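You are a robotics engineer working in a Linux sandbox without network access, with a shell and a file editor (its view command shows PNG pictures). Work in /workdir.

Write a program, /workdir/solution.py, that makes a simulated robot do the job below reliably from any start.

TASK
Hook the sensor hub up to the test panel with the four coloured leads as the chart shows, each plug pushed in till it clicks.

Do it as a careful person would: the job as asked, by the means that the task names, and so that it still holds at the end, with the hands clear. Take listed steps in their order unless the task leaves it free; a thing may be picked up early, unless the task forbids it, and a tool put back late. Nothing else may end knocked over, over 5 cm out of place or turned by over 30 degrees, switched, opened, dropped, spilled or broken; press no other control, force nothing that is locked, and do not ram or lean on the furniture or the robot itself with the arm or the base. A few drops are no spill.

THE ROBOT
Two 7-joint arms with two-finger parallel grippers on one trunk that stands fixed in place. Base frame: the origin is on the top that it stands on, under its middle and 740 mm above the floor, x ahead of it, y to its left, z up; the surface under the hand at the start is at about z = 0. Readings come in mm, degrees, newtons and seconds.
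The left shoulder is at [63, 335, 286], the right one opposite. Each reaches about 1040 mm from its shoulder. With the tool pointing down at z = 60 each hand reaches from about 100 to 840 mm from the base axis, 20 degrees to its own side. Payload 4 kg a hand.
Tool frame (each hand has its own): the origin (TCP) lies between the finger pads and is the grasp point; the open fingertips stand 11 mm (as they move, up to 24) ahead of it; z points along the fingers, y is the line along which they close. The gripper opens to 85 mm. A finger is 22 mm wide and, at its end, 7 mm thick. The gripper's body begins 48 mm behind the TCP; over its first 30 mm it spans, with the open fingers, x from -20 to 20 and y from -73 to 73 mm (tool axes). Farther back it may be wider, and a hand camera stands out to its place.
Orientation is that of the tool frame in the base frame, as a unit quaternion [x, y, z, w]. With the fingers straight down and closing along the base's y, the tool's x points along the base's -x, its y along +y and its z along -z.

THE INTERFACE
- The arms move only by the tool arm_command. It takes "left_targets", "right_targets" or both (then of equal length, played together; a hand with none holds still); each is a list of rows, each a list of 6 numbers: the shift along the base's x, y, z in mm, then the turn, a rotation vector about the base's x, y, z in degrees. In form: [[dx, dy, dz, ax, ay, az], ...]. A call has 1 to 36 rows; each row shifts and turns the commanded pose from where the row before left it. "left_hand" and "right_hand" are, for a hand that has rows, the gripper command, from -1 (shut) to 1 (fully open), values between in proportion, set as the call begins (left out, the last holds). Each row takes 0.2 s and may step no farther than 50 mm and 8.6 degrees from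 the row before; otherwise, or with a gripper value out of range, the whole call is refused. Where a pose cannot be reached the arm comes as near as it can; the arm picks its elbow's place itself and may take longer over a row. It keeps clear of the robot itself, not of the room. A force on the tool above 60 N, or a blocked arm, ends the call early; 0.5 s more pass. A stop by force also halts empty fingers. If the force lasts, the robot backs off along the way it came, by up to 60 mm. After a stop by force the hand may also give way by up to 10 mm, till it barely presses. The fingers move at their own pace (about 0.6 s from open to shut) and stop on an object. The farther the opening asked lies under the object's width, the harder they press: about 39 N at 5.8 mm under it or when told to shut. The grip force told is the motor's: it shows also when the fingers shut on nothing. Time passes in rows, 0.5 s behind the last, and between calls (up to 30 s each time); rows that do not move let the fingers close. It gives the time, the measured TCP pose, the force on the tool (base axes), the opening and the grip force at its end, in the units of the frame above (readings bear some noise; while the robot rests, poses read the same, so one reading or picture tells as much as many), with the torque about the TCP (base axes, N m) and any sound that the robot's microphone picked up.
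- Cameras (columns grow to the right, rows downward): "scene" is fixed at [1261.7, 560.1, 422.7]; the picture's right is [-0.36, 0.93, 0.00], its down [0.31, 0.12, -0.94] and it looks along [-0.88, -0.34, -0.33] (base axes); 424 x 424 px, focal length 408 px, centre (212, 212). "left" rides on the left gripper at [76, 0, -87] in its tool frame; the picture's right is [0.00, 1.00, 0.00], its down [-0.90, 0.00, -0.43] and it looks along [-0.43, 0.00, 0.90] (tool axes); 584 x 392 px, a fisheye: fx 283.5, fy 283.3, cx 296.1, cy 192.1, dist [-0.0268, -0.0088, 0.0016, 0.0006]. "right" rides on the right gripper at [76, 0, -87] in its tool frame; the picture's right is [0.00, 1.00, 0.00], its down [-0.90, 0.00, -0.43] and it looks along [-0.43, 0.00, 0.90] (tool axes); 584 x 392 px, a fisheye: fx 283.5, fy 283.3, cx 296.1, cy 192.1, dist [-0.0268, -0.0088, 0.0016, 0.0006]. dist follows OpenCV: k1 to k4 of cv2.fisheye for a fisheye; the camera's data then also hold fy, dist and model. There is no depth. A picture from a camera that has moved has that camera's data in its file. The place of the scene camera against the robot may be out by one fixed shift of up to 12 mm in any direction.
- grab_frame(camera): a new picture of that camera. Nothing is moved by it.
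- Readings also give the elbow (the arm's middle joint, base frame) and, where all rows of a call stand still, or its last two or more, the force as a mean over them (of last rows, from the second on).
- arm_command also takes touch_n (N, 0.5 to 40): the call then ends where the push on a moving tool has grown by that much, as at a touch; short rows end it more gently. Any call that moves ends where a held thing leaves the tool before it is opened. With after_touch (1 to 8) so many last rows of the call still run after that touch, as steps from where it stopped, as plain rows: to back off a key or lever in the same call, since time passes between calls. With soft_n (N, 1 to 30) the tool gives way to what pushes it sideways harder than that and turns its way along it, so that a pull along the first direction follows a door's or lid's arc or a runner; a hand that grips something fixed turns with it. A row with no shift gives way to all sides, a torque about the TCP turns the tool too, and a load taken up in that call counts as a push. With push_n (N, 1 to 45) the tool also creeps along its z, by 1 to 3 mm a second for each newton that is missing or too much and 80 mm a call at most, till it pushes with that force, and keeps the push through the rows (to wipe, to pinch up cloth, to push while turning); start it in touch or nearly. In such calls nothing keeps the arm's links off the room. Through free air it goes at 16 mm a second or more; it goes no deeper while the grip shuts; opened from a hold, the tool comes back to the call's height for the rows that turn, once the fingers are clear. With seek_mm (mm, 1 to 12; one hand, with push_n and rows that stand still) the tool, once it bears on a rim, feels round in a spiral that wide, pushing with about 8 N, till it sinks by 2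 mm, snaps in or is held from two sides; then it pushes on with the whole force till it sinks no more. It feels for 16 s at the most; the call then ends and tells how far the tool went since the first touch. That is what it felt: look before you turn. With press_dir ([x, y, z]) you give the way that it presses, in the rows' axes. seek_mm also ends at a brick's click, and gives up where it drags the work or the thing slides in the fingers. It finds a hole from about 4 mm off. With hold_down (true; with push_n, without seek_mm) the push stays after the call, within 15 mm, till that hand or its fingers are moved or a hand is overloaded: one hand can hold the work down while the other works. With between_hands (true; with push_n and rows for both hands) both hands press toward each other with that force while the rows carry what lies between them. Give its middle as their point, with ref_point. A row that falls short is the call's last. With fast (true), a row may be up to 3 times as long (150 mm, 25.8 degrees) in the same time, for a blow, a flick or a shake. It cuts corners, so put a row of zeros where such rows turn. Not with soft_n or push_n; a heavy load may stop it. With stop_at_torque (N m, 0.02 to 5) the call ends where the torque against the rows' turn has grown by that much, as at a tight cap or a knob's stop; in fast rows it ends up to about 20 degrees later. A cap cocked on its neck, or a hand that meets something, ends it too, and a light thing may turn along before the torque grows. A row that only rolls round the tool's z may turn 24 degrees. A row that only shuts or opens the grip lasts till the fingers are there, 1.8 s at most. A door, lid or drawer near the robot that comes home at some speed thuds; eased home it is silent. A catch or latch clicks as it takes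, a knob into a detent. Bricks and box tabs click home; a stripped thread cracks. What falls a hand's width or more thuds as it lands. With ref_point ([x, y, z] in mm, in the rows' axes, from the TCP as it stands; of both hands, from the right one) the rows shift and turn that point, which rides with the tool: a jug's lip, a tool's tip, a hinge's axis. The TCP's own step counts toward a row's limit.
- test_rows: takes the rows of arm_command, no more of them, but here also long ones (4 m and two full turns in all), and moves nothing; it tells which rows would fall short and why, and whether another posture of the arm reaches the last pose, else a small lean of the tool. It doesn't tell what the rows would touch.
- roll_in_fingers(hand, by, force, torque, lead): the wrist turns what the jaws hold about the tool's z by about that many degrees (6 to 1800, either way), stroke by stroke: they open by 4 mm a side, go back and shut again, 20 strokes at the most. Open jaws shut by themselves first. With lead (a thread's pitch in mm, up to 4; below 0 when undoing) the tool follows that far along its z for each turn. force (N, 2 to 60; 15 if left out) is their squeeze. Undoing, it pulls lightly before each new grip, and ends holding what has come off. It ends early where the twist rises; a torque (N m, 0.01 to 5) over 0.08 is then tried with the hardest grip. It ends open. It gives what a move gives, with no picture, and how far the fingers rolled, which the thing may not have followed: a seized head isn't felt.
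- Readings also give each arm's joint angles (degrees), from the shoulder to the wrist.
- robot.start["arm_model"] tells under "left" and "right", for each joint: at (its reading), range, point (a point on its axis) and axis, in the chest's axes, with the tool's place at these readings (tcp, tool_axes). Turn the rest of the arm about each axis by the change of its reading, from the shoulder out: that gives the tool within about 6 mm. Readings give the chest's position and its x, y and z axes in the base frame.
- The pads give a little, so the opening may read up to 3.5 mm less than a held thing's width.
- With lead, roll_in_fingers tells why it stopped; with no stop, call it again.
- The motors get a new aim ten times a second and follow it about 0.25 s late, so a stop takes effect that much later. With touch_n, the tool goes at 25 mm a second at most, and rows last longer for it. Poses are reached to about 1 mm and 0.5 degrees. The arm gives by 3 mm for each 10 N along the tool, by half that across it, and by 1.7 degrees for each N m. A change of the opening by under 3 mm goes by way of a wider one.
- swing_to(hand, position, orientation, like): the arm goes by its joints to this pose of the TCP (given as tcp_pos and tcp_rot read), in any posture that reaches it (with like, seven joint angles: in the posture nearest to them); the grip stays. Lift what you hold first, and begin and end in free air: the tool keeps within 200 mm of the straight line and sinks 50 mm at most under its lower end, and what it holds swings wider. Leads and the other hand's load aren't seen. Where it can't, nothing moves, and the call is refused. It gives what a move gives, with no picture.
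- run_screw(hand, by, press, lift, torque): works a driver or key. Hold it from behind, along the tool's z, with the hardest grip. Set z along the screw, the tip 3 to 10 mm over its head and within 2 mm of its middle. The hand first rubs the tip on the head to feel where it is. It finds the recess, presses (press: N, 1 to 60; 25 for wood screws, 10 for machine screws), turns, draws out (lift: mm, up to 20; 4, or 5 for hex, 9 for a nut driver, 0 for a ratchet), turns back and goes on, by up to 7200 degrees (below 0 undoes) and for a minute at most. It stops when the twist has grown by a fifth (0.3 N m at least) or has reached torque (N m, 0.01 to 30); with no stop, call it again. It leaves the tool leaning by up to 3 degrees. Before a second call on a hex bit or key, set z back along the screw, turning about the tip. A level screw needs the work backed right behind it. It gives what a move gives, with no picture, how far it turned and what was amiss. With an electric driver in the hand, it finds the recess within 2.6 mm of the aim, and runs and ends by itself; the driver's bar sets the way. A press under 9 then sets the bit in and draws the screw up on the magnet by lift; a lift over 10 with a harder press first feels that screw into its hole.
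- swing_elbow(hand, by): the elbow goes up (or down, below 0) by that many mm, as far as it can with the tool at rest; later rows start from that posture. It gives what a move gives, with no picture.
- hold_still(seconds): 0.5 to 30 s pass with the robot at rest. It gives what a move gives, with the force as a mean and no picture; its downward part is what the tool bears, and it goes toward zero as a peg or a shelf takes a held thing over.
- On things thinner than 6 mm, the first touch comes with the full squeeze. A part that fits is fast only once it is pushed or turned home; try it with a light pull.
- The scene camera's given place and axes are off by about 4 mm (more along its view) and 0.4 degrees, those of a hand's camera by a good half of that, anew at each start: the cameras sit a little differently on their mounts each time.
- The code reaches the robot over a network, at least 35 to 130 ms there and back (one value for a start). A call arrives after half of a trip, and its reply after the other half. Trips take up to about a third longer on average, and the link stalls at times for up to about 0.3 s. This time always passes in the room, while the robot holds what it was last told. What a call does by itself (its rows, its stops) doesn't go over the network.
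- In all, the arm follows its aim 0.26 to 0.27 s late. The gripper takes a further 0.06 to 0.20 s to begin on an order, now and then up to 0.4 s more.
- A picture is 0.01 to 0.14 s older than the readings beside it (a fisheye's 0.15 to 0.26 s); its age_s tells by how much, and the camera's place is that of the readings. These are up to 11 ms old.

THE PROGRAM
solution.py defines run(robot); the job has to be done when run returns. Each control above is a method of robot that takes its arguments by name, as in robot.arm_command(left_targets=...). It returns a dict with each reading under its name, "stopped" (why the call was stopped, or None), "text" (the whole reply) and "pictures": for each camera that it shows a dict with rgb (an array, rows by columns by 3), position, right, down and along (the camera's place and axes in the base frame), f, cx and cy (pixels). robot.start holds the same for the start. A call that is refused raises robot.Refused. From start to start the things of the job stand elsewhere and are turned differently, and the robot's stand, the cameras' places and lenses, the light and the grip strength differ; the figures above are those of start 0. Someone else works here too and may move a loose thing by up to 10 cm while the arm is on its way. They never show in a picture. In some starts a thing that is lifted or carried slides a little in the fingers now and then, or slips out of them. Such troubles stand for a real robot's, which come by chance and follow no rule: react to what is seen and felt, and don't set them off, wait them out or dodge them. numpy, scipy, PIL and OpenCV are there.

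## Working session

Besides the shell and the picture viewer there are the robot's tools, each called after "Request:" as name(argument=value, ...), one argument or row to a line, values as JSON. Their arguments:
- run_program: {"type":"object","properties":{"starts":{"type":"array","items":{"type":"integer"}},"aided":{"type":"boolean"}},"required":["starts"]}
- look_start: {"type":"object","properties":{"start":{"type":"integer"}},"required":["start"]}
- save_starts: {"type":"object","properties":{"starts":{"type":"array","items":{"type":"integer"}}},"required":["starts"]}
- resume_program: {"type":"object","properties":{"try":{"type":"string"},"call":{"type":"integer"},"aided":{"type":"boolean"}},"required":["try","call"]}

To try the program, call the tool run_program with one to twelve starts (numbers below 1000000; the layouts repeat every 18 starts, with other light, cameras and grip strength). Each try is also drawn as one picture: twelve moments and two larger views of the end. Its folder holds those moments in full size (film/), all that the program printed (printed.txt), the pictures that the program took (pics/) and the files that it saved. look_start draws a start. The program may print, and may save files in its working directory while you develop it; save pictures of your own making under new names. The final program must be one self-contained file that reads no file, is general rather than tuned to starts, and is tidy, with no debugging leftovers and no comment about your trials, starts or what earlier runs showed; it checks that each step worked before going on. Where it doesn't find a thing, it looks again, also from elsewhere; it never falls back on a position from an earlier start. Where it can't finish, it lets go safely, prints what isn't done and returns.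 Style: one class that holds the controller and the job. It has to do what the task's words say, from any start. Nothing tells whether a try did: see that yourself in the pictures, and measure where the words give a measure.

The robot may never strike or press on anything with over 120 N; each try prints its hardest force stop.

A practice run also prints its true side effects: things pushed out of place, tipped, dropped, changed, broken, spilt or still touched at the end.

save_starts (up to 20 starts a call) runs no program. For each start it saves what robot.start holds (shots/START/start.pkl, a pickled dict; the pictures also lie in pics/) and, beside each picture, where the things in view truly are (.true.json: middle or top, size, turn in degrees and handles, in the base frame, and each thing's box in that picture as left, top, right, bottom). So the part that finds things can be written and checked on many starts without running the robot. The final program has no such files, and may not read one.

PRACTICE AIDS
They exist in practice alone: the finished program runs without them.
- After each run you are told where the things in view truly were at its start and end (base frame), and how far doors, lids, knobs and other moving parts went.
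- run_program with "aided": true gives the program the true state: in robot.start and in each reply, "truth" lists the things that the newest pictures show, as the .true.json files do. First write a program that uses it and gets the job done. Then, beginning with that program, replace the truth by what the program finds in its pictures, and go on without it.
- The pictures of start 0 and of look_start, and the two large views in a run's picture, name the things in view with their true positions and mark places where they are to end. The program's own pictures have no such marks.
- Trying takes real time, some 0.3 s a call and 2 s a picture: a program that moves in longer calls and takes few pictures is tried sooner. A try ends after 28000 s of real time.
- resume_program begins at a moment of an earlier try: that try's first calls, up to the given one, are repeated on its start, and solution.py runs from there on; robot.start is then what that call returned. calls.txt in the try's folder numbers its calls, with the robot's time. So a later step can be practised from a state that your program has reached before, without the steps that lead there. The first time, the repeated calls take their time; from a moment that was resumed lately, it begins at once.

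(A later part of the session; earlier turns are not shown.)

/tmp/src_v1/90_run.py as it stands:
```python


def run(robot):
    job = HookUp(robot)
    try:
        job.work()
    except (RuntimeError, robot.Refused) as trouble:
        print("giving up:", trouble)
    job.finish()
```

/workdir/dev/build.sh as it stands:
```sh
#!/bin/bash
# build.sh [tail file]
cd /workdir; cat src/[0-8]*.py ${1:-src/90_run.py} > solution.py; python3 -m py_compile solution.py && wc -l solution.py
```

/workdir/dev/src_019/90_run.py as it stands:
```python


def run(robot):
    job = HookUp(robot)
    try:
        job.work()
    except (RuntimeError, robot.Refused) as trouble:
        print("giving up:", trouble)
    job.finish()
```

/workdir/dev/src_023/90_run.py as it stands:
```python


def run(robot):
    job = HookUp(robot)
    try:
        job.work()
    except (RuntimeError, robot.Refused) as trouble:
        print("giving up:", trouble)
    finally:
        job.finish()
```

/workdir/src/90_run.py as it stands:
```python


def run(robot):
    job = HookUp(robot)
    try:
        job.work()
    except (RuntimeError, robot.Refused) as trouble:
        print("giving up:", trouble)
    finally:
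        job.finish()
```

Request:
run_program(
  starts=[360000,360005,360007,360012,360014,360017],
)

```text
start 360000: the program ran to its end; ended at 1225 s after 661 calls; force stops 0; side effects: none; picture: runs/040_start360000/film.png
truly, at the start (base frame, mm): green lead middle [512.0, 121.0, 3.0]; green plug middle [316.0, -70.0, 8.0], turned 138.0 degrees; green plug middle [710.0, 311.0, 8.0], turned 138.0 degrees; yellow lead middle [358.0, 133.0, 3.0]; yellow plug middle [140.0, -43.0, 8.0], turned 133.0 degrees; yellow plug middle [575.0, 310.0, 8.0], turned 139.0 degrees; purple lead middle [444.0, 382.0, 3.0]; purple plug middle [233.0, 207.0, 8.0], turned -159.0 degrees; purple plug middle [656.0, 555.0, 8.0], turned 155.0 degrees; orange lead middle [283.0, 299.0, 3.0]; orange plug middle [59.0, 131.0, 8.0], turned 131.0 degrees; orange plug middle [506.0, 468.0, 8.0], turned 137.0 degrees; hook-up chart middle [241.0, 554.0, 133.0], turned 47.0 degrees
truly, at the end (base frame, mm): green lead middle [442.0, 266.0, 24.0]; green plug middle [244.0, 248.0, 51.0], turned 128.0 degrees; green plug middle [453.0, 458.0, 51.0], turned -132.0 degrees; yellow lead middle [364.0, 214.0, 22.0]; yellow plug middle [179.0, 184.0, 52.0], turned 47.0 degrees; yellow plug middle [420.0, 425.0, 52.0], turned -131.0 degrees; purple lead middle [453.0, 272.0, 23.0]; purple plug middle [276.0, 281.0, 51.0], turned 131.0 degrees; purple plug middle [388.0, 392.0, 51.0], turned -45.0 degrees; orange lead middle [334.0, 265.0, 20.0]; orange plug middle [211.0, 216.0, 52.0], turned -139.0 degrees; orange plug middle [355.0, 361.0, 52.0], turned -131.0 degrees; hook-up chart middle [241.0, 554.0, 133.0], turned 47.0 degrees
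from the left, the hub takes yellow orange green purple and the panel orange purple yellow green
yellow clicked into the panel
purple clicked into the hub
purple has come loose from the hub
purple clicked into the hub
orange clicked into the panel
orange clicked into the hub
green clicked into the panel
green has come loose from the panel
green clicked into the panel
green clicked into the hub
yellow clicked into the hub
yellow has come loose from the hub
yellow has come loose from the hub
yellow has come loose from the hub
yellow has come loose from the hub
yellow clicked into the hub
purple clicked into the panel
done: all four leads are plugged in at both ends

start 360005: the program ran to its end; ended at 3085 s after 1810 calls; force stops 0; side effects: none; picture: runs/040_start360005/film.png
truly, at the start (base frame, mm): green lead middle [221.0, 323.0, 4.0]; green plug middle [447.0, 475.0, 8.0], turned -55.0 degrees; green plug middle [-15.0, 184.0, 8.0], turned 123.0 degrees; yellow lead middle [354.0, 430.0, 5.0]; yellow plug middle [566.0, 612.0, 8.0], turned 105.0 degrees; yellow plug middle [141.0, 247.0, 8.0], turned -135.0 degrees; purple lead middle [307.0, 368.0, 4.0]; purple plug middle [492.0, 569.0, 8.0], turned -128.0 degrees; purple plug middle [124.0, 164.0, 8.0], turned -39.0 degrees; orange lead middle [355.0, 290.0, 3.0]; orange plug middle [570.0, 469.0, 8.0], turned -46.0 degrees; orange plug middle [140.0, 110.0, 8.0], turned -40.0 degrees; hook-up chart middle [586.0, 66.0, 133.0], turned -137.0 degrees
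truly, at the end (base frame, mm): green lead middle [221.0, 322.0, 5.0]; green plug middle [446.0, 475.0, 8.0], turned -54.0 degrees; green plug middle [-15.0, 184.0, 8.0], turned 123.0 degrees; yellow lead middle [329.0, 355.0, 15.0]; yellow plug middle [532.0, 528.0, 8.0], turned -51.0 degrees; yellow plug middle [287.0, 140.0, 51.0], turned -148.0 degrees; purple lead middle [316.0, 365.0, 12.0]; purple plug middle [484.0, 568.0, 8.0], turned -42.0 degrees; purple plug middle [308.0, 179.0, 12.0], turned -59.0 degrees; orange lead middle [355.0, 290.0, 3.0]; orange plug middle [570.0, 469.0, 8.0], turned -46.0 degrees; orange plug middle [140.0, 110.0, 8.0], turned -40.0 degrees
he panel
purple has come loose from the panel
purple has come loose from the panel
purple has come loose from the panel
purple has come loose from the panel
purple has come loose from the panel
purple has come loose from the panel
purple has come loose from the panel
purple has come loose from the panel
purple has come loose from the panel
purple has come loose from the panel
purple has come loose from the panel
purple has come loose from the panel
purple has come loose from the panel
purple has come loose from the panel
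purple has come loose from the panel
purple has come loose from the panel
purple has come loose from the panel
purple has come loose from the panel
purple has come loose from the panel
purple has come loose from the panel
purple has come loose from the panel
purple has come loose from the panel
purple has come loose from the panel
purple has come loose from the panel
purple has come loose from the panel
purple has come loose from the panel
purple has come loose from the panel
purple has come loose from the panel
purple has come loose from the panel
purple has come loose from the panel
purple has come loose from the panel
purple has come loose from the panel
purple has come loose from the panel
purple has come loose from the panel
purple has come loose from the panel
purple has come loose from the panel
purple has come loose from the panel
purple has come loose from the panel
purple has come loose from the panel
purple has come loose from the panel
purple has come loose from the panel
purple has come loose from the panel
purple has come loose from the panel
purple has come loose from the panel
purple has come loose from the panel
purple has come loose from the panel
purple has come loose from the panel
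purple has come loose from the panel
purple has come loose from the panel
purple has come loose from the panel
purple has come loose from the panel
purple has come loose from the panel
purple has come loose from the panel
purple has come loose from the panel
purple has come loose from the panel
purple has come loose from the panel
purple has come loose from the panel
purple has come loose from the panel
purple has come loose from the panel
purple has come loose from the panel
purple has come loose from the panel
purple has come loose from the panel
purple has come loose from the panel
not done: yellow into the hub, orange into the hub, green into the hub, purple into the hub, orange into the panel, purple into the panel, green into the panel

start 360007: the program ran to its end; ended at 2586 s after 1296 calls; force stops 0; side effects: none; picture: runs/040_start360007/film.png
truly, at the start (base frame, mm): green lead middle [245.0, -284.0, 3.0]; green plug middle [74.0, -70.0, 8.0], turned 42.0 degrees; green plug middle [413.0, -500.0, 8.0], turned 43.0 degrees; yellow lead middle [207.0, -385.0, 3.0]; yellow plug middle [37.0, -163.0, 8.0], turned 42.0 degrees; yellow plug middle [378.0, -607.0, 8.0], turned 48.0 degrees; purple lead middle [461.0, -346.0, 3.0]; purple plug middle [259.0, -160.0, 8.0], turned 119.0 degrees; purple plug middle [661.0, -533.0, 8.0], turned 72.0 degrees; orange lead middle [345.0, -329.0, 3.0]; orange plug middle [178.0, -104.0, 8.0], turned 41.0 degrees; orange plug middle [513.0, -553.0, 8.0], turned 47.0 degrees; hook-up chart middle [612.0, -127.0, 133.0], turned -55.0 degrees
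truly, at the end (base frame, mm): green lead middle [326.0, -345.0, 23.0]; green plug middle [319.0, -173.0, 51.0], turned 0.0 degrees; green plug middle [529.0, -382.0, 51.0], turned -122.0 degrees; yellow lead middle [301.0, -307.0, 31.0]; yellow plug middle [254.0, -108.0, 52.0], turned 134.0 degrees; yellow plug middle [496.0, -349.0, 51.0], turned 135.0 degrees; purple lead middle [360.0, -353.0, 20.0]; purple plug middle [352.0, -205.0, 51.0], turned 114.0 degrees; purple plug middle [463.0, -316.0, 52.0], turned 148.0 degrees; orange lead middle [303.0, -318.0, 23.0]; orange plug middle [287.0, -140.0, 51.0], turned 128.0 degrees; orange plug middle [431.0, -285.0, 51.0], turned -72.0 degrees
from the left, the hub takes yellow orange green purple and the panel orange purple yellow green
purple clicked into the hub
green clicked into the panel
green has come loose from the panel
orange clicked into the hub
green clicked into the hub
orange clicked into the panel
orange has come loose from the panel
orange has come loose from the panel
orange has come loose from the panel
orange has come loose from the panel
orange has come loose from the panel
orange has come loose from the panel
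orange has come loose from the panel
orange has come loose from the panel
orange has come loose from the panel
orange has come loose from the panel
orange has come loose from the panel
orange has come loose from the panel
orange has come loose from the panel
orange has come loose from the panel
orange has come loose from the panel
orange has come loose from the panel
orange has come loose from the panel
orange has come loose from the panel
orange has come loose from the panel
orange has come loose from the panel
orange has come loose from the panel
orange has come loose from the panel
orange has come loose from the panel
green clicked into the panel
purple clicked into the panel
orange clicked into the panel
yellow clicked into the panel
yellow has come loose from the panel
yellow clicked into the hub
yellow clicked into the panel
done: all four leads are plugged in at both ends

start 360012: the program ran to its end; ended at 2728 s after 1435 calls; force stops 0; side effects: none; picture: runs/040_start360012/film.png
truly, at the start (base frame, mm): green lead middle [176.0, -320.0, 3.0]; green plug middle [391.0, -490.0, 8.0], turned 56.0 degrees; yellow lead middle [263.0, -247.0, 4.0]; yellow plug middle [39.0, -79.0, 8.0], turned 79.0 degrees; yellow plug middle [488.0, -413.0, 9.0], turned -33.0 degrees; purple lead middle [420.0, -385.0, 3.0]; purple plug middle [269.0, -156.0, 8.0], turned 62.0 degrees; purple plug middle [569.0, -615.0, 8.0], turned 149.0 degrees; orange lead middle [373.0, -427.0, 3.0]; orange plug middle [214.0, -197.0, 8.0], turned -64.0 degrees; orange plug middle [534.0, -657.0, 8.0], turned 44.0 degrees; hook-up chart middle [531.0, -31.0, 133.0], turned -50.0 degrees
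truly, at the end (base frame, mm): green lead middle [343.0, -368.0, 28.0]; green plug middle [320.0, -173.0, 51.0], turned -42.0 degrees; green plug middle [528.0, -382.0, 51.0], turned 146.0 degrees; yellow lead middle [287.0, -316.0, 24.0]; yellow plug middle [254.0, -109.0, 51.0], turned -41.0 degrees; yellow plug middle [495.0, -350.0, 51.0], turned 173.0 degrees; purple lead middle [371.0, -374.0, 30.0]; purple plug middle [352.0, -205.0, 51.0], turned 82.0 degrees; purple plug middle [464.0, -317.0, 53.0], turned 96.0 degrees; orange lead middle [270.0, -310.0, 24.0]; orange plug middle [286.0, -141.0, 51.0], turned -16.0 degrees; orange plug middle [431.0, -285.0, 51.0], turned -66.0 degrees
from the left, the hub takes yellow orange green purple and the panel orange purple yellow green
purple clicked into the hub
yellow clicked into the panel
yellow has come loose from the panel
orange clicked into the hub
yellow clicked into the panel
green clicked into the panel
yellow clicked into the hub
yellow has come loose from the hub
yellow has come loose from the hub
yellow has come loose from the hub
yellow has come loose from the hub
yellow has come loose from the hub
yellow has come loose from the hub
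yellow has come loose from the hub
yellow has come loose from the hub
yellow has come loose from the hub
yellow has come loose from the hub
yellow has come loose from the hub
yellow has come loose from the hub
yellow has come loose from the hub
yellow has come loose from the hub
yellow has come loose from the hub
yellow has come loose from the hub
yellow has come loose from the hub
yellow has come loose from the hub
yellow has come loose from the hub
yellow has come loose from the hub
yellow has come loose from the hub
yellow has come loose from the hub
yellow has come loose from the hub
yellow has come loose from the hub
yellow clicked into the hub
orange clicked into the panel
green clicked into the hub
green has come loose from the hub
purple clicked into the panel
green clicked into the hub
done: all four leads are plugged in at both ends

start 360014: the program ran to its end; ended at 2903 s after 1994 calls; force stops 0; side effects: none; picture: runs/040_start360014/film.png
truly, at the start (base frame, mm): green lead middle [201.0, -329.0, 5.0]; green plug middle [53.0, -100.0, 8.0], turned 33.0 degrees; green plug middle [347.0, -558.0, 8.0], turned -144.0 degrees; yellow lead middle [205.0, -297.0, 6.0]; yellow plug middle [438.0, -445.0, 8.0], turned 45.0 degrees; purple lead middle [378.0, -287.0, 3.0]; purple plug middle [174.0, -104.0, 8.0], turned 101.0 degrees; purple plug middle [581.0, -471.0, 8.0], turned 66.0 degrees; orange lead middle [415.0, -378.0, 3.0]; orange plug middle [216.0, -181.0, 8.0], turned 49.0 degrees; orange plug middle [615.0, -574.0, 8.0], turned 55.0 degrees; hook-up chart middle [624.0, -160.0, 133.0], turned -53.0 degrees
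truly, at the end (base frame, mm): green lead middle [203.0, -327.0, 5.0]; green plug middle [53.0, -100.0, 8.0], turned 36.0 degrees; green plug middle [347.0, -559.0, 8.0], turned -146.0 degrees; yellow lead middle [248.0, -318.0, 4.0]; yellow plug middle [20.0, -160.0, 8.0], turned 50.0 degrees; yellow plug middle [500.0, -371.0, 9.0], turned -45.0 degrees; purple lead middle [378.0, -287.0, 3.0]; purple plug middle [174.0, -104.0, 8.0], turned -164.0 degrees; purple plug middle [581.0, -471.0, 8.0], turned -134.0 degrees; orange lead middle [372.0, -357.0, 13.0]; orange plug middle [287.0, -140.0, 51.0], turned 38.0 degrees; orange plug middle [578.0, -542.0, 8.0], turned -127.0 degrees
 panel
yellow has come loose from the panel
yellow has come loose from the panel
yellow has come loose from the panel
yellow has come loose from the panel
yellow has come loose from the panel
yellow has come loose from the panel
yellow has come loose from the panel
yellow has come loose from the panel
yellow has come loose from the panel
yellow has come loose from the panel
yellow has come loose from the panel
yellow has come loose from the panel
yellow has come loose from the panel
yellow has come loose from the panel
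yellow has come loose from the panel
yellow has come loose from the panel
yellow has come loose from the panel
yellow has come loose from the panel
yellow has come loose from the panel
yellow has come loose from the panel
yellow has come loose from the panel
yellow has come loose from the panel
yellow has come loose from the panel
yellow has come loose from the panel
yellow has come loose from the panel
yellow has come loose from the panel
yellow has come loose from the panel
yellow has come loose from the panel
yellow has come loose from the panel
yellow has come loose from the panel
yellow has come loose from the panel
yellow has come loose from the panel
yellow has come loose from the panel
yellow has come loose from the panel
yellow has come loose from the panel
yellow has come loose from the panel
yellow has come loose from the panel
yellow has come loose from the panel
yellow has come loose from the panel
yellow has come loose from the panel
yellow has come loose from the panel
yellow has come loose from the panel
yellow has come loose from the panel
yellow has come loose from the panel
yellow has come loose from the panel
yellow has come loose from the panel
yellow has come loose from the panel
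yellow has come loose from the panel
yellow has come loose from the panel
yellow has come loose from the panel
yellow has come loose from the panel
yellow has come loose from the panel
yellow has come loose from the panel
yellow has come loose from the panel
yellow has come loose from the panel
yellow has come loose from the panel
yellow has come loose from the panel
yellow has come loose from the panel
yellow has come loose from the panel
yellow has come loose from the panel
yellow has come loose from the panel
yellow has come loose from the panel
yellow has come loose from the panel
not done: yellow into the hub, green into the hub, purple into the hub, orange into the panel, purple into the panel, yellow into the panel, green into the panel

start 360017: the program ran to its end; ended at 1451 s after 746 calls; force stops 0; side effects: none; picture: runs/040_start360017/film.png
truly, at the start (base frame, mm): green lead middle [595.0, 68.0, 3.0]; green plug middle [406.0, -130.0, 8.0], turned 140.0 degrees; green plug middle [786.0, 264.0, 8.0], turned 141.0 degrees; yellow lead middle [605.0, 165.0, 3.0]; yellow plug middle [377.0, 3.0, 8.0], turned 130.0 degrees; yellow plug middle [833.0, 328.0, 8.0], turned 136.0 degrees; purple lead middle [495.0, 142.0, 3.0]; purple plug middle [293.0, -44.0, 8.0], turned -156.0 degrees; purple plug middle [698.0, 326.0, 8.0], turned 158.0 degrees; orange lead middle [515.0, 304.0, 3.0]; orange plug middle [297.0, 127.0, 8.0], turned 134.0 degrees; orange plug middle [731.0, 482.0, 8.0], turned 139.0 degrees; hook-up chart middle [314.0, 493.0, 133.0], turned 37.0 degrees
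truly, at the end (base frame, mm): green lead middle [512.0, 194.0, 31.0]; green plug middle [314.0, 178.0, 51.0], turned -140.0 degrees; green plug middle [524.0, 387.0, 51.0], turned -132.0 degrees; yellow lead middle [463.0, 153.0, 27.0]; yellow plug middle [250.0, 112.0, 51.0], turned 46.0 degrees; yellow plug middle [491.0, 354.0, 52.0], turned 44.0 degrees; purple lead middle [490.0, 164.0, 20.0]; purple plug middle [347.0, 210.0, 51.0], turned 47.0 degrees; purple plug middle [459.0, 322.0, 51.0], turned -91.0 degrees; orange lead middle [436.0, 103.0, 26.0]; orange plug middle [282.0, 146.0, 51.0], turned -136.0 degrees; orange plug middle [426.0, 289.0, 51.0], turned -135.0 degrees; hook-up chart middle [314.0, 493.0, 133.0], turned 37.0 degrees
from the left, the hub takes yellow orange green purple and the panel orange purple yellow green
orange clicked into the panel
purple clicked into the hub
purple has come loose from the hub
purple clicked into the hub
purple clicked into the panel
yellow clicked into the panel
green clicked into the panel
green has come loose from the panel
green clicked into the panel
green clicked into the hub
yellow clicked into the hub
yellow has come loose from the hub
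yellow has come loose from the hub
yellow has come loose from the hub
yellow has come loose from the hub
yellow has come loose from the hub
yellow has come loose from the hub
yellow has come loose from the hub
yellow has come loose from the hub
yellow has come loose from the hub
yellow clicked into the hub
orange clicked into the hub
done: all four leads are plugged in at both ends
```

```bash
cd /workdir; dev/build.sh; for d in runs/040*; do echo $d; grep -E "INJECT|over_socket -> None|pinch -> False|push_in -> False|heard:pop" $d/log.txt | cut -c1-130; grep short_of_home $d/log.txt | awk '{printf "%s%s ", $5, ($5>2.4?$6:"")}'; echo; done
```

```text
1403 solution.py
runs/040_start360000
 232.0 #119   CMD right [294.7, 264.5, 65.8, 136.2, -2.0, -0.2] None {heard:pop} (-0.20,0.10,0.20) 16.20
 232.0 #119 INJECT loosen 0 purple 13.44 12
 331.1 #177 push_in -> False [11.1, -11.6, -0.6, -0.1, 0.6, 0.0] 
 579.8 #301   CMD left [468.3, 443.2, 67.9, 135.0, 1.9, 0.8] None {heard:pop} (0.00,0.10,-0.60) 16.20
 579.8 #301 INJECT loosen 1 green 11.81 11
 833.1 #440   CMD right [191.5, 168.3, 68.0, 134.4, 0.9, 1.4] None {heard:pop} (-0.60,0.10,0.80) 16.90
 833.1 #440 INJECT loosen 0 yellow 10.87 10
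 867.8 #467 pinch -> False 85.10 
 905.0 #492 pinch -> False 85.10 
 953.1 #519 pinch -> False 85.20 
inf(0,purple) inf(0,purple) inf(0,purple) -1.16 -1.33 0.97 -0.94 -0.71 inf(1,green) inf(1,green) inf(1,green) 14.41(0,yellow) -1.03 0.77 0.41 14.08(0,yellow) 14.50(0,yellow) -0.21 -0.94 -0.31 14.36(0,yellow) -1.01 0.92 0.64 inf(0,yellow) 14.79(0,yellow) -0.20 -0.91 -0.36 14.52(0,yellow) -0.94 0.92 0.57 13.89(0,yellow) 14.71(0,yellow) -0.34 -0.87 -0.31 inf(0,yellow) -1.24 1.39 0.82 inf(0,yellow) inf(0,yellow) -0.85 -0.58 0.00 -0.86 -0.91 1.26 0.75 -0.71 1.11 -0.47 -0.01 
runs/040_start360005
 268.9 #138   CMD right [300.6, 191.8, 67.3, 314.8, 2.1, 0.7] None {heard:pop} (-0.30,0.20,-0.50) 15.80
 268.9 #138 INJECT loosen 1 purple 15.98 15
 299.5 #161 pinch -> False 85.00 
 327.9 #181 pinch -> False 85.20 
 356.8 #201 pinch -> False 85.30 
 385.4 #221 pinch -> False 85.30 
 429.6 #244 pinch -> False 85.30 
 457.8 #264 pinch -> False 85.20 
 486.9 #284 pinch -> False 85.20 
 529.7 #307 pinch -> False 85.30 
 557.6 #327 pinch -> False 85.20 
 609.8 #351 pinch -> False 85.10 
 641.6 #372 pinch -> False 85.10 
 670.1 #392 pinch -> False 85.30 
 713.3 #415 pinch -> False 84.90 
 741.9 #435 pinch -> False 85.20 
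 793.7 #459 pinch -> False 85.10 
 826.5 #480 pinch -> False 84.90 
 855.1 #500 pinch -> False 85.20 
 897.6 #523 pinch -> False 85.30 
 925.6 #543 pinch -> False 85.20 
 977.3 #567 pinch -> False 85.60 
1009.2 #588 pinch -> False 85.40 
1038.1 #608 pinch -> False 85.10 
1081.1 #631 pinch -> False 85.40 
1109.1 #651 pinch -> False 85.30 
1160.5 #675 pinch -> False 85.40 
1192.7 #696 pinch -> False 85.10 
1221.4 #716 pinch -> False 85.10 
1264.4 #739 pinch -> False 85.30 
1292.9 #759 pinch -> False 85.20 
1344.5 #783 pinch -> False 85.00 
1376.8 #804 pinch -> False 85.30 
1405.4 #824 pinch -> False 85.50 
1448.2 #847 pinch -> False 84.90 
1476.8 #867 pinch -> False 85.10 
1528.3 #891 pinch -> False 85.50 
1560.5 #912 pinch -> False 85.50 
1589.6 #932 pinch -> False 85.20 
1632.5 #955 pinch -> False 85.20 
1661.2 #975 pinch -> False 85.20 
1713.1 #999 pinch -> False 85.30 
1745.3 #1020 pinch -> False 85.30 
1774.0 #1040 pinch -> False 85.10 
1817.1 #1063 pinch -> False 85.10 
1845.6 #1083 pinch -> False 85.50 
1897.7 #1107 pinch -> False 85.00 
1929.9 #1128 pinch -> False 85.30 
1958.9 #1148 pinch -> False 85.10 
2002.5 #1171 pinch -> False 85.30 
2031.5 #1191 pinch -> False 85.10 
2083.6 #1215 pinch -> False 85.10 
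2115.6 #1236 pinch -> False 85.40 
2144.5 #1256 pinch -> False 84.70 
2187.6 #1279 pinch -> False 85.30 
2215.8 #1299 pinch -> False 85.10 
2267.7 #1323 pinch -> False 85.20 
2300.2 #1344 pinch -> False 85.20 
2329.6 #1364 pinch -> False 85.30 
2372.1 #1387 pinch -> False 85.30 
2400.3 #1407 pinch -> False 85.20 
2452.2 #1431 pinch -> False 85.10 
2483.7 #1452 pinch -> False 85.40 
2512.7 #1472 pinch -> False 85.20 
2555.9 #1495 pinch -> False 85.00 
2584.2 #1515 pinch -> False 85.10 
2635.4 #1539 pinch -> False 85.10 
2668.2 #1560 pinch -> False 85.30 
2697.2 #1580 pinch -> False 85.10 
2740.3 #1603 pinch -> False 85.40 
2768.3 #1623 pinch -> False 85.10 
2819.8 #1647 pinch -> False 85.30 
2852.1 #1668 pinch -> False 85.20 
2880.7 #1688 pinch -> False 85.00 
2923.9 #1711 pinch -> False 85.10 
2952.6 #1731 pinch -> False 85.00 
3004.8 #1755 pinch -> False 85.20 
3036.7 #1776 pinch -> False 85.30 
3065.1 #1796 pinch -> False 85.30 
inf(1,purple) -0.45 20.57(1,purple) inf(1,purple) 20.31(1,purple) -0.38 20.60(1,purple) inf(1,purple) inf(1,purple) -0.38 20.55(1,purple) inf(1,purple) 20.04(1,purple) -0.44 20.68(1,purple) inf(1,purple) 20.10(1,purple) -0.36 20.77(1,purple) inf(1,purple) 20.10(1,purple) -0.49 20.51(1,purple) 21.18(1,purple) 20.57(1,purple) -0.47 20.24(1,purple) 21.68(1,purple) 20.64(1,purple) -0.54 20.35(1,purple) 21.12(1,purple) 19.90(1,purple) -0.40 20.52(1,purple) inf(1,purple) 19.83(1,purple) -0.37 20.84(1,purple) inf(1,purple) 18.69(1,purple) -0.21 20.11(1,purple) 21.65(1,purple) 20.33(1,purple) -0.47 20.17(1,purple) 21.57(1,purple) 20.81(1,purple) -0.48 20.27(1,purple) 21.69(1,purple) inf(1,purple) -0.45 20.27(1,purple) inf(1,purple) 20.24(1,purple) -0.42 20.58(1,purple) inf(1,purple) 18.79(1,purple) -0.25 20.34(1,purple) 20.90(1,purple) 20.55(1,purple)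 -0.45 20.35(1,purple) 20.96(1,purple) 20.27(1,purple) -0.45 20.48(1,purple) 21.17(1,purple) 19.69(1,purple) -0.48 inf(1,purple) inf(1,purple) 19.82(1,purple) -0.42 20.65(1,purple) inf(1,purple) 18.42(1,purple) -0.22 20.73(1,purple) 21.39(1,purple) 20.40(1,purple) -0.48 20.49(1,purple) 21.66(1,purple) 20.33(1,purple) -0.48 20.29(1,purple) 21.27(1,purple) 20.09(1,purple) -0.49 inf(1,purple) inf(1,purple) inf(1,purple) -0.40 20.46(1,purple) inf(1,purple) 18.50(1,purple) -0.30 20.36(1,purple) 21.56(1,purple) 20.42(1,purple) -0.50 20.53(1,purple) 21.32(1,purple) 20.05(1,purple) -0.46 20.69(1,purple) 21.08(1,purple) inf(1,purple) -0.43 20.75(1,purple) inf(1,purple) inf(1,purple) -0.39 20.26(1,purple) inf(1,purple) 18.51(1,purple) -0.18 20.85(1,purple) 21.27(1,purple) 20.35(1,purple) -0.48 20.15(1,purple) 21.68(1,purple) 20.64(1,purple) -0.43 19.89(1,purple) 21.84(1,purple) 20.09(1,purple) -0.34 20.82(1,purple) inf(1,purple) 19.77(1,purple) -0.39 20.77(1,purple) 19.47(1,purple) 18.41(1,purple) -0.21 20.85(1,purple) 21.31(1,purple) 20.90(1,purple) -0.45 19.94(1,purple) 21.95(1,purple) 20.53(1,purple) -0.46 20.54(1,purple) 21.24(1,purple) 20.02(1,purple) -0.38 20.44(1,purple) inf(1,purple) inf(1,purple) -0.42 20.58(1,purple) inf(1,purple) 18.81(1,purple) -0.22 20.36(1,purple) 20.89(1,purple) 20.38(1,purple) -0.43 20.54(1,purple) 20.85(1,purple) 20.92(1,purple) -0.50 20.41(1,purple) 21.17(1,purple) 20.18(1,purple) -0.36 20.66(1,purple) inf(1,purple) inf(1,purple) -0.50 20.40(1,purple) inf(1,purple) 18.42(1,purple) -0.25 20.58(1,purple) 21.42(1,purple) 20.51(1,purple) -0.45 20.08(1,purple) 21.39(1,purple) 20.75(1,purple) -0.49 20.11(1,purple) 21.24(1,purple) 20.05(1,purple) -0.37 20.80(1,purple) inf(1,purple) 19.74(1,purple) -0.42 20.50(1,purple) inf(1,purple) 18.20(1,purple) -0.27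 20.49(1,purple) 20.68(1,purple) 20.38(1,purple) -0.48 20.60(1,purple) 21.23(1,purple) 20.54(1,purple) -0.47 20.58(1,purple) 21.15(1,purple) inf(1,purple) -0.46 20.60(1,purple) inf(1,purple) inf(1,purple) -0.36 20.40(1,purple) inf(1,purple) 18.16(1,purple) -0.29 20.62(1,purple) 21.40(1,purple) 20.34(1,purple) -0.47 20.45(1,purple) 21.49(1,purple) 20.35(1,purple) -0.48 20.33(1,purple) 21.22(1,purple) 20.13(1,purple) -0.43 20.51(1,purple) inf(1,purple) 20.17(1,purple) -0.37 20.25(1,purple) inf(1,purple) 18.89(1,purple) -0.23 20.81(1,purple) 20.93(1,purple) 20.14(1,purple) -0.49 20.09(1,purple) 21.83(1,purple) 19.93(1,purple) -0.52 20.48(1,purple) 21.17(1,purple) 20.29(1,purple) -0.38 20.86(1,purple) inf(1,purple) inf(1,purple) -0.38 20.58(1,purple) inf(1,purple) 18.56(1,purple) -0.17 20.11(1,purple) 21.26(1,purple) 20.65(1,purple) -0.40 19.96(1,purple) 21.27(1,purple) 20.50(1,purple) -0.45 20.48(1,purple) 21.13(1,purple) 20.00(1,purple) -0.47 20.89(1,purple) inf(1,purple) inf(1,purple) -0.37 20.55(1,purple) inf(1,purple) 19.16(1,purple) -0.28 20.26(1,purple) 21.55(1,purple) 20.84(1,purple) -0.45 20.52(1,purple) 21.13(1,purple) 20.27(1,purple) -0.47 20.56(1,purple) 21.27(1,purple) 19.98(1,purple) -0.46 inf(1,purple) inf(1,purple) 19.92(1,purple) -0.47 20.61(1,purple) inf(1,purple) 18.65(1,purple) -0.21 20.85(1,purple) 21.63(1,purple) 20.46(1,purple) -0.43 20.34(1,purple) 21.15(1,purple) 20.47(1,purple) -0.48 20.60(1,purple) 20.84(1,purple) 
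runs/040_start360007
 220.2 #113   CMD right [511.0, -400.2, 65.4, 224.5, -5.4, 0.8] None {heard:pop} (-0.80,-1.00,-0.10) 15.80
 220.2 #113 INJECT loosen 1 green 14.72 14
 468.8 #243   CMD right [417.0, -298.7, 65.0, 225.1, -4.0, -0.2] None {heard:pop} (0.50,-0.90,-0.60) 15.90
 468.8 #243 INJECT loosen 1 orange 8.63 7
 506.9 #270 pinch -> False 85.20 
 540.9 #294 pinch -> False 85.30 
 573.3 #318 pinch -> False 85.10 
 609.0 #342 pinch -> False 85.30 
 641.8 #366 pinch -> False 85.20 
 675.0 #390 pinch -> False 85.10 
 717.2 #415 pinch -> False 85.30 
 753.8 #440 pinch -> False 85.20 
 787.5 #464 pinch -> False 85.20 
 830.0 #489 pinch -> False 85.30 
 866.8 #514 pinch -> False 85.00 
 900.4 #538 pinch -> False 85.30 
 942.5 #563 pinch -> False 85.30 
 979.3 #588 pinch -> False 85.20 
1012.9 #612 pinch -> False 85.20 
1055.4 #637 pinch -> False 85.00 
1092.1 #662 pinch -> False 85.20 
1126.7 #686 pinch -> False 85.30 
1169.5 #711 pinch -> False 85.20 
1206.2 #736 pinch -> False 85.30 
1240.2 #760 pinch -> False 85.30 
1282.3 #785 pinch -> False 85.30 
2240.5 #1127   CMD right [480.6, -365.1, 67.8, 224.6, -3.8, 1.8] None {heard:pop} (-0.50,0.30,0.50) 16.20
2240.5 #1127 INJECT loosen 1 yellow 10.83 11
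2425.9 #1223 pinch -> False 85.40 
-0.00 inf(1,green) inf(1,green) inf(1,green) -0.11 0.06 -0.02 26.34(1,orange) inf(1,orange) inf(1,orange) -0.14 0.05 -0.03 26.50(1,orange) inf(1,orange) inf(1,orange) -0.21 0.04 -0.00 26.37(1,orange) inf(1,orange) inf(1,orange) -0.12 0.03 0.00 26.32(1,orange) inf(1,orange) inf(1,orange) -0.13 0.06 0.01 26.42(1,orange) inf(1,orange) inf(1,orange) -0.12 0.09 0.02 26.62(1,orange) inf(1,orange) inf(1,orange) -0.11 0.11 0.03 26.43(1,orange) inf(1,orange) inf(1,orange) -0.05 -0.16 -0.23 inf(1,orange) 25.58(1,orange) inf(1,orange) -0.17 0.07 -0.06 26.44(1,orange) inf(1,orange) inf(1,orange) -0.16 0.10 0.03 26.49(1,orange) inf(1,orange) inf(1,orange) -0.04 -0.14 -0.26 inf(1,orange) 25.31(1,orange) inf(1,orange) -0.11 0.10 0.08 26.45(1,orange) inf(1,orange) inf(1,orange) -0.08 0.11 0.04 26.52(1,orange) inf(1,orange) inf(1,orange) 0.01 -0.07 -0.19 inf(1,orange) 24.95(1,orange) inf(1,orange) -0.12 0.07 -0.03 26.54(1,orange) inf(1,orange) inf(1,orange) -0.16 0.01 -0.01 26.68(1,orange) inf(1,orange) inf(1,orange) 0.02 -0.05 -0.22 inf(1,orange) 25.41(1,orange) inf(1,orange) -0.12 0.08 -0.01 26.43(1,orange) inf(1,orange) inf(1,orange) -0.16 0.06 -0.05 26.53(1,orange) inf(1,orange) inf(1,orange) -0.00 -0.19 -0.29 inf(1,orange) 25.49(1,orange) inf(1,orange) -0.10 0.04 0.02 26.66(1,orange) inf(1,orange) inf(1,orange) -0.15 0.02 0.04 26.62(1,orange) inf(1,orange) inf(1,orange) 0.04 -0.10 -0.22 inf(1,orange) inf(1,orange) inf(1,orange) -0.14 -0.04 0.03 0.04 -0.21 inf(1,yellow) 0.05 inf(1,yellow) inf(1,yellow) -0.30 -0.20 -0.10 0.20 0.06 -0.39 0.58 0.04 
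runs/040_start360012
 191.7 #103   CMD right [483.5, -362.3, 68.8, 226.5, -5.7, 1.7] None {heard:pop} (-0.40,1.50,2.20) 16.30
 191.7 #103 INJECT loosen 1 yellow 8.98 11
 525.9 #283   CMD left [238.8, -124.6, 65.7, 46.0, 3.2, 0.9] None {heard:pop} (0.20,-0.10,-0.30) 16.20
 525.9 #283 INJECT loosen 0 yellow 12.66 14
 562.1 #310 pinch -> False 85.10 
 594.9 #334 pinch -> False 85.30 
 627.4 #358 pinch -> False 85.00 
 660.5 #382 pinch -> False 85.20 
 710.8 #410 pinch -> False 85.20 
 746.1 #434 pinch -> False 85.10 
 790.1 #461 pinch -> False 85.30 
 823.6 #485 pinch -> False 85.20 
 878.9 #513 pinch -> False 85.20 
 916.2 #538 pinch -> False 85.10 
 949.5 #562 pinch -> False 85.20 
 993.0 #589 pinch -> False 85.30 
1026.5 #613 pinch -> False 85.30 
1083.0 #641 pinch -> False 85.40 
1121.1 #666 pinch -> False 85.30 
1154.4 #690 pinch -> False 85.30 
1198.9 #717 pinch -> False 84.90 
1232.0 #741 pinch -> False 85.30 
1287.4 #769 pinch -> False 85.30 
1325.5 #794 pinch -> False 85.10 
1359.2 #818 pinch -> False 84.90 
1403.1 #845 pinch -> False 85.00 
1436.1 #869 pinch -> False 84.90 
1771.4 #1033   CMD left [305.4, -186.0, 73.9, 45.0, -12.8, -0.3] None {heard:pop} (0.20,0.20,-0.50) 16.50
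1771.4 #1033 INJECT loosen 0 green 10.10 12
1961.7 #1117 pinch -> False 85.30 
2022.3 #1142 pinch -> False 85.30 
2085.9 #1168 pinch -> False 85.20 
2498.9 #1331 pinch -> False 85.20 
0.02 inf(1,yellow) inf(1,yellow) inf(1,yellow) 16.76(0,yellow) 0.73 -0.15 inf(0,yellow) 16.75(0,yellow) 1.19 1.05 17.25(0,yellow) 0.77 -0.18 inf(0,yellow) 16.74(0,yellow) 1.15 0.99 inf(0,yellow) 0.79 -0.33 inf(0,yellow) 16.73(0,yellow) 1.19 1.07 17.01(0,yellow) 0.69 -0.17 inf(0,yellow) 16.38(0,yellow) 1.14 1.10 inf(0,yellow) 0.79 -0.23 inf(0,yellow) 16.66(0,yellow) 1.13 0.98 inf(0,yellow) 0.80 -0.13 16.83(0,yellow) 16.40(0,yellow) 0.97 0.95 16.95(0,yellow) 0.91 -0.15 16.47(0,yellow) 16.69(0,yellow) 0.86 0.75 16.78(0,yellow) 0.73 -0.11 inf(0,yellow) 16.91(0,yellow) 1.08 1.04 inf(0,yellow) 0.79 -0.24 inf(0,yellow) 16.89(0,yellow) 1.14 0.97 15.81(0,yellow) 0.91 -0.36 17.21(0,yellow) 16.67(0,yellow) 0.98 0.97 16.98(0,yellow) 0.82 -0.08 inf(0,yellow) 16.36(0,yellow) 0.99 0.84 inf(0,yellow) 0.82 -0.27 16.67(0,yellow) 16.22(0,yellow) 0.95 0.89 16.60(0,yellow) 0.75 -0.09 inf(0,yellow) inf(0,yellow) 1.10 1.01 inf(0,yellow) 0.78 -0.30 16.61(0,yellow) 17.08(0,yellow) 1.19 1.05 16.16(0,yellow) 0.88 -0.35 17.03(0,yellow) 16.41(0,yellow) 0.89 0.76 16.55(0,yellow) 0.80 -0.08 inf(0,yellow) 16.78(0,yellow) 1.02 1.05 inf(0,yellow) 0.84 -0.14 16.71(0,yellow) 16.48(0,yellow) 1.02 1.06 16.92(0,yellow) 0.73 -0.15 inf(0,yellow) 16.53(0,yellow) 1.15 0.99 inf(0,yellow) 0.73 -0.29 16.75(0,yellow) 16.69(0,yellow) 1.19 1.02 16.07(0,yellow) 0.87 -0.43 17.20(0,yellow) 16.46(0,yellow) 1.03 0.99 16.88(0,yellow) 0.76 -0.07 inf(0,yellow) 16.65(0,yellow) 0.90 0.81 17.19(0,yellow) 0.91 -0.24 16.67(0,yellow) 16.67(0,yellow) 0.91 0.90 17.09(0,yellow) 0.71 -0.18 inf(0,yellow) 16.84(0,yellow) 1.17 1.09 inf(0,yellow) 0.74 -0.26 inf(0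,yellow) inf(0,yellow) 1.14 0.97 -0.37 0.58 inf(0,green) -0.18 inf(0,green) inf(0,green) 1.58 1.04 0.49 1.25 0.84 0.20 -0.05 1.62 -0.81 1.35 0.44 
runs/040_start360014
 191.3 #101   CMD right [479.8, -366.5, 69.2, 224.7, -4.0, -0.2] None {heard:pop} (-0.10,-0.50,-0.90) 16.50
 191.3 #101 INJECT loosen 1 yellow 12.67 11
 229.7 #128 pinch -> False 85.30 
 265.2 #152 pinch -> False 85.20 
 298.9 #176 pinch -> False 85.30 
 335.0 #200 pinch -> False 84.80 
 368.0 #224 pinch -> False 85.10 
 403.7 #248 pinch -> False 85.20 
 436.7 #272 pinch -> False 85.40 
 471.8 #296 pinch -> False 85.30 
 505.5 #320 pinch -> False 85.30 
 541.0 #344 pinch -> False 85.00 
 573.8 #368 pinch -> False 85.20 
 609.3 #392 pinch -> False 85.30 
 642.5 #416 pinch -> False 85.30 
 677.6 #440 pinch -> False 85.10 
 710.8 #464 pinch -> False 85.40 
 746.1 #488 pinch -> False 85.00 
 779.3 #512 pinch -> False 85.40 
 814.5 #536 pinch -> False 85.40 
 847.8 #560 pinch -> False 85.30 
 882.9 #584 pinch -> False 85.30 
 916.0 #608 pinch -> False 85.20 
 951.0 #632 pinch -> False 85.00 
 984.4 #656 pinch -> False 85.40 
1019.8 #680 pinch -> False 85.10 
1052.6 #704 pinch -> False 85.20 
1087.8 #728 pinch -> False 85.20 
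1121.8 #752 pinch -> False 85.20 
1157.2 #776 pinch -> False 85.10 
1190.5 #800 pinch -> False 85.10 
1226.1 #824 pinch -> False 85.30 
1259.7 #848 pinch -> False 85.40 
1294.7 #872 pinch -> False 85.40 
1327.9 #896 pinch -> False 85.10 
1363.3 #920 pinch -> False 85.30 
1397.1 #944 pinch -> False 85.40 
1432.7 #968 pinch -> False 85.20 
1466.6 #992 pinch -> False 85.00 
1502.2 #1016 pinch -> False 85.30 
1535.9 #1040 pinch -> False 85.30 
1571.8 #1064 pinch -> False 85.30 
1605.5 #1088 pinch -> False 85.20 
1641.1 #1112 pinch -> False 85.50 
1674.7 #1136 pinch -> False 85.20 
1710.2 #1160 pinch -> False 85.20 
1744.0 #1184 pinch -> False 85.20 
1779.1 #1208 pinch -> False 85.20 
1812.3 #1232 pinch -> False 85.20 
1847.3 #1256 pinch -> False 85.30 
1880.6 #1280 pinch -> False 85.40 
1915.9 #1304 pinch -> False 85.40 
1949.2 #1328 pinch -> False 85.30 
1984.8 #1352 pinch -> False 84.90 
2018.6 #1376 pinch -> False 85.40 
2054.1 #1400 pinch -> False 85.10 
2087.7 #1424 pinch -> False 85.30 
2123.6 #1448 pinch -> False 85.20 
2156.4 #1472 pinch -> False 85.00 
2192.0 #1496 pinch -> False 85.10 
2225.4 #1520 pinch -> False 85.10 
2261.3 #1544 pinch -> False 85.10 
2294.3 #1568 pinch -> False 85.10 
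2329.4 #1592 pinch -> False 85.50 
2363.0 #1616 pinch -> False 85.10 
2398.1 #1640 pinch -> False 85.20 
2431.1 #1664 pinch -> False 85.10 
2466.7 #1688 pinch -> False 85.40 
2500.2 #1712 pinch -> False 85.00 
2535.2 #1736 pinch -> False 85.30 
2568.6 #1760 pinch -> False 85.40 
2603.8 #1784 pinch -> False 85.20 
2637.2 #1808 pinch -> False 85.20 
2672.8 #1832 pinch -> False 85.40 
2706.1 #1856 pinch -> False 85.30 
2741.8 #1880 pinch -> False 85.20 
2775.3 #1904 pinch -> False 85.20 
2810.7 #1928 pinch -> False 85.40 
2844.1 #1952 pinch -> False 85.30 
2879.2 #1976 pinch -> False 85.10 
-0.14 25.12(1,yellow) 25.65(1,yellow) 24.98(1,yellow) -0.19 25.43(1,yellow) 25.19(1,yellow) 25.24(1,yellow) -0.16 25.23(1,yellow) 25.51(1,yellow) 24.74(1,yellow) -0.17 25.31(1,yellow) 25.05(1,yellow) 25.44(1,yellow) -0.19 25.06(1,yellow) 25.45(1,yellow) 25.10(1,yellow) -0.14 25.34(1,yellow) 25.33(1,yellow) 24.91(1,yellow) -0.15 25.25(1,yellow) 25.63(1,yellow) 24.95(1,yellow) -0.10 24.94(1,yellow) 25.40(1,yellow) 25.16(1,yellow) -0.17 25.26(1,yellow) 25.55(1,yellow) 25.19(1,yellow) -0.19 24.95(1,yellow) 25.31(1,yellow) 25.13(1,yellow) -0.14 25.26(1,yellow) 25.53(1,yellow) 25.08(1,yellow) -0.15 25.21(1,yellow) 25.48(1,yellow) 25.00(1,yellow) -0.14 24.95(1,yellow) 25.65(1,yellow) 25.30(1,yellow) -0.15 25.23(1,yellow) 25.21(1,yellow) 25.49(1,yellow) -0.18 25.17(1,yellow) 25.71(1,yellow) 24.79(1,yellow) -0.14 25.06(1,yellow) 25.65(1,yellow) 25.32(1,yellow) -0.17 25.16(1,yellow) 25.66(1,yellow) 24.76(1,yellow) -0.20 24.87(1,yellow) 25.39(1,yellow) 25.02(1,yellow) -0.17 24.82(1,yellow) 25.79(1,yellow) 24.67(1,yellow) -0.13 25.61(1,yellow) 24.91(1,yellow) 25.39(1,yellow) -0.18 25.31(1,yellow) 25.59(1,yellow) 25.04(1,yellow) -0.13 24.98(1,yellow) 25.22(1,yellow) 25.59(1,yellow) -0.18 25.27(1,yellow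) 25.27(1,yellow) 24.91(1,yellow) -0.20 25.20(1,yellow) 25.21(1,yellow) 25.33(1,yellow) -0.16 25.47(1,yellow) 25.32(1,yellow) 24.93(1,yellow) -0.10 25.11(1,yellow) 25.61(1,yellow) 25.21(1,yellow) -0.19 25.03(1,yellow) 25.55(1,yellow) 25.35(1,yellow) -0.17 25.29(1,yellow) 25.07(1,yellow) 25.19(1,yellow) -0.13 25.03(1,yellow) 25.44(1,yellow) 25.23(1,yellow) -0.23 24.79(1,yellow) 25.60(1,yellow) 25.13(1,yellow) -0.14 25.24(1,yellow) 25.29(1,yellow) 25.02(1,yellow) -0.14 24.91(1,yellow) 25.67(1,yellow) 25.10(1,yellow) -0.13 25.57(1,yellow) 24.83(1,yellow) 25.29(1,yellow) -0.16 25.30(1,yellow) 25.19(1,yellow) 25.09(1,yellow) -0.16 24.98(1,yellow) 25.69(1,yellow) 24.72(1,yellow) -0.13 25.42(1,yellow) 25.04(1,yellow) 25.58(1,yellow) -0.20 25.17(1,yellow) 25.56(1,yellow) 25.05(1,yellow) -0.18 24.98(1,yellow) 25.68(1,yellow) 24.98(1,yellow) -0.12 25.28(1,yellow) 25.12(1,yellow) 25.25(1,yellow) -0.15 25.43(1,yellow) 25.44(1,yellow) 25.06(1,yellow) -0.12 25.01(1,yellow) 25.56(1,yellow) 24.96(1,yellow) -0.16 25.31(1,yellow) 25.51(1,yellow) 24.98(1,yellow) -0.14 25.12(1,yellow) 25.19(1,yellow) 25.49(1,yellow) -0.09 24.69(1,yellow) 25.81(1,yellow) 24.87(1,yellow) -0.13 24.97(1,yellow) 25.09(1,yellow) 25.15(1,yellow) -0.23 24.74(1,yellow) 25.88(1,yellow) 25.10(1,yellow) -0.16 24.73(1,yellow) 25.42(1,yellow) 25.29(1,yellow) -0.14 24.96(1,yellow) 25.37(1,yellow) 24.79(1,yellow) -0.13 25.45(1,yellow) 25.79(1,yellow) 24.39(1,yellow) -0.12 25.17(1,yellow) 25.53(1,yellow) 24.81(1,yellow) -0.11 25.34(1,yellow) 25.30(1,yellow) 25.44(1,yellow) -0.21 25.28(1,yellow) 25.85(1,yellow) 24.78(1,yellow) -0.17 24.63(1,yellow) 25.84(1,yellow) 25.05(1,yellow) -0.12 25.44(1,yellow) 25.30(1,yellow) 25.22(1,yellow) -0.18 25.31(1,yellow) 25.43(1,yellow) 25.28(1,yellow) -0.13 25.27(1,yellow) 25.46(1,yellow) 25.27(1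,yellow) -0.19 25.09(1,yellow) 25.06(1,yellow) 25.30(1,yellow) -0.19 25.71(1,yellow) 25.09(1,yellow) 24.93(1,yellow) -0.09 25.21(1,yellow) 25.35(1,yellow) 25.25(1,yellow) -0.20 25.02(1,yellow) 25.48(1,yellow) 25.24(1,yellow) -0.17 24.61(1,yellow) 26.01(1,yellow) 25.10(1,yellow) -0.17 25.55(1,yellow) 24.80(1,yellow) 25.62(1,yellow) -0.18 25.29(1,yellow) 25.57(1,yellow) 25.00(1,yellow) -0.18 25.03(1,yellow) 25.25(1,yellow) 25.01(1,yellow) -0.18 24.67(1,yellow) 25.55(1,yellow) 25.42(1,yellow) -0.08 25.16(1,yellow) 25.39(1,yellow) 25.16(1,yellow) -0.11 25.29(1,yellow) 25.59(1,yellow) 24.89(1,yellow) -0.13 25.06(1,yellow) 25.18(1,yellow) 25.13(1,yellow) -0.22 25.41(1,yellow) 25.25(1,yellow) 25.10(1,yellow) -0.19 25.02(1,yellow) 25.45(1,yellow) 24.89(1,yellow) -0.13 25.56(1,yellow) 25.40(1,yellow) 25.07(1,yellow) -0.15 25.09(1,yellow) 25.57(1,yellow) 25.35(1,yellow) -0.15 25.42(1,yellow) 25.25(1,yellow) 25.09(1,yellow) -0.12 25.30(1,yellow) 25.65(1,yellow) 24.80(1,yellow) -0.20 25.09(1,yellow) 25.36(1,yellow) 25.11(1,yellow) -0.13 24.42(1,yellow) 25.57(1,yellow) 24.92(1,yellow) -0.11 24.80(1,yellow) 25.58(1,yellow) 25.39(1,yellow) -0.13 24.74(1,yellow) 25.37(1,yellow) 24.88(1,yellow) -0.18 25.02(1,yellow) 25.87(1,yellow) 24.76(1,yellow) 
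runs/040_start360017
 328.3 #140   CMD left [363.4, 191.4, 67.6, 134.5, 2.5, 0.2] None {heard:pop} (-0.30,-0.10,-1.00) 15.90
 328.3 #140 INJECT loosen 0 purple 14.50 13
 664.6 #296   CMD left [544.4, 365.6, 69.5, 134.6, 18.5, 0.1] None {heard:pop} (-1.00,0.90,0.60) 15.90
 664.6 #296 INJECT loosen 1 green 13.93 14
 953.4 #439   CMD left [264.7, 97.7, 72.2, 134.0, -0.7, 0.1] None {heard:pop} (0.60,-0.60,-0.60) 16.30
 953.4 #439 INJECT loosen 0 yellow 13.58 13
 989.0 #466 pinch -> False 85.30 
1030.0 #492 pinch -> False 85.20 
1063.6 #516 pinch -> False 85.10 
1096.8 #540 pinch -> False 85.40 
1130.8 #564 pinch -> False 85.40 
1178.2 #591 pinch -> False 85.30 
1211.9 #615 pinch -> False 85.10 
1250.1 #639 pinch -> False 85.20 
inf(0,purple) inf(0,purple) inf(0,purple) 0.20 0.67 0.11 0.17 -0.97 inf(1,green) inf(1,green) inf(1,green) inf(0,yellow) 0.06 0.49 inf(0,yellow) 20.62(0,yellow) -0.18 -0.05 -0.80 -0.17 inf(0,yellow) 0.06 0.59 inf(0,yellow) 20.49(0,yellow) -0.04 0.08 -0.66 -0.16 20.81(0,yellow) -0.12 0.41 20.87(0,yellow) 20.54(0,yellow) 0.55 0.43 -0.77 -0.18 20.95(0,yellow) -0.07 0.40 20.31(0,yellow) 20.34(0,yellow) 0.65 0.48 -0.77 -0.17 20.84(0,yellow) -0.01 0.49 20.71(0,yellow) 20.43(0,yellow) 0.51 0.36 -0.78 -0.23 20.72(0,yellow) -0.10 0.41 20.21(0,yellow) 20.85(0,yellow) 0.52 0.28 -0.80 -0.21 inf(0,yellow) -0.03 0.52 inf(0,yellow) 20.35(0,yellow) -0.03 0.10 -0.63 -0.10 inf(0,yellow) 0.03 0.51 inf(0,yellow) 20.02(0,yellow) -0.02 0.06 -0.64 -0.06 inf(0,yellow) -0.02 0.44 inf(0,yellow) inf(0,yellow) 0.03 0.07 -0.67 -0.20 0.79 -0.25 0.06 0.58 -0.14 0.07 -0.56 -0.06 
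```

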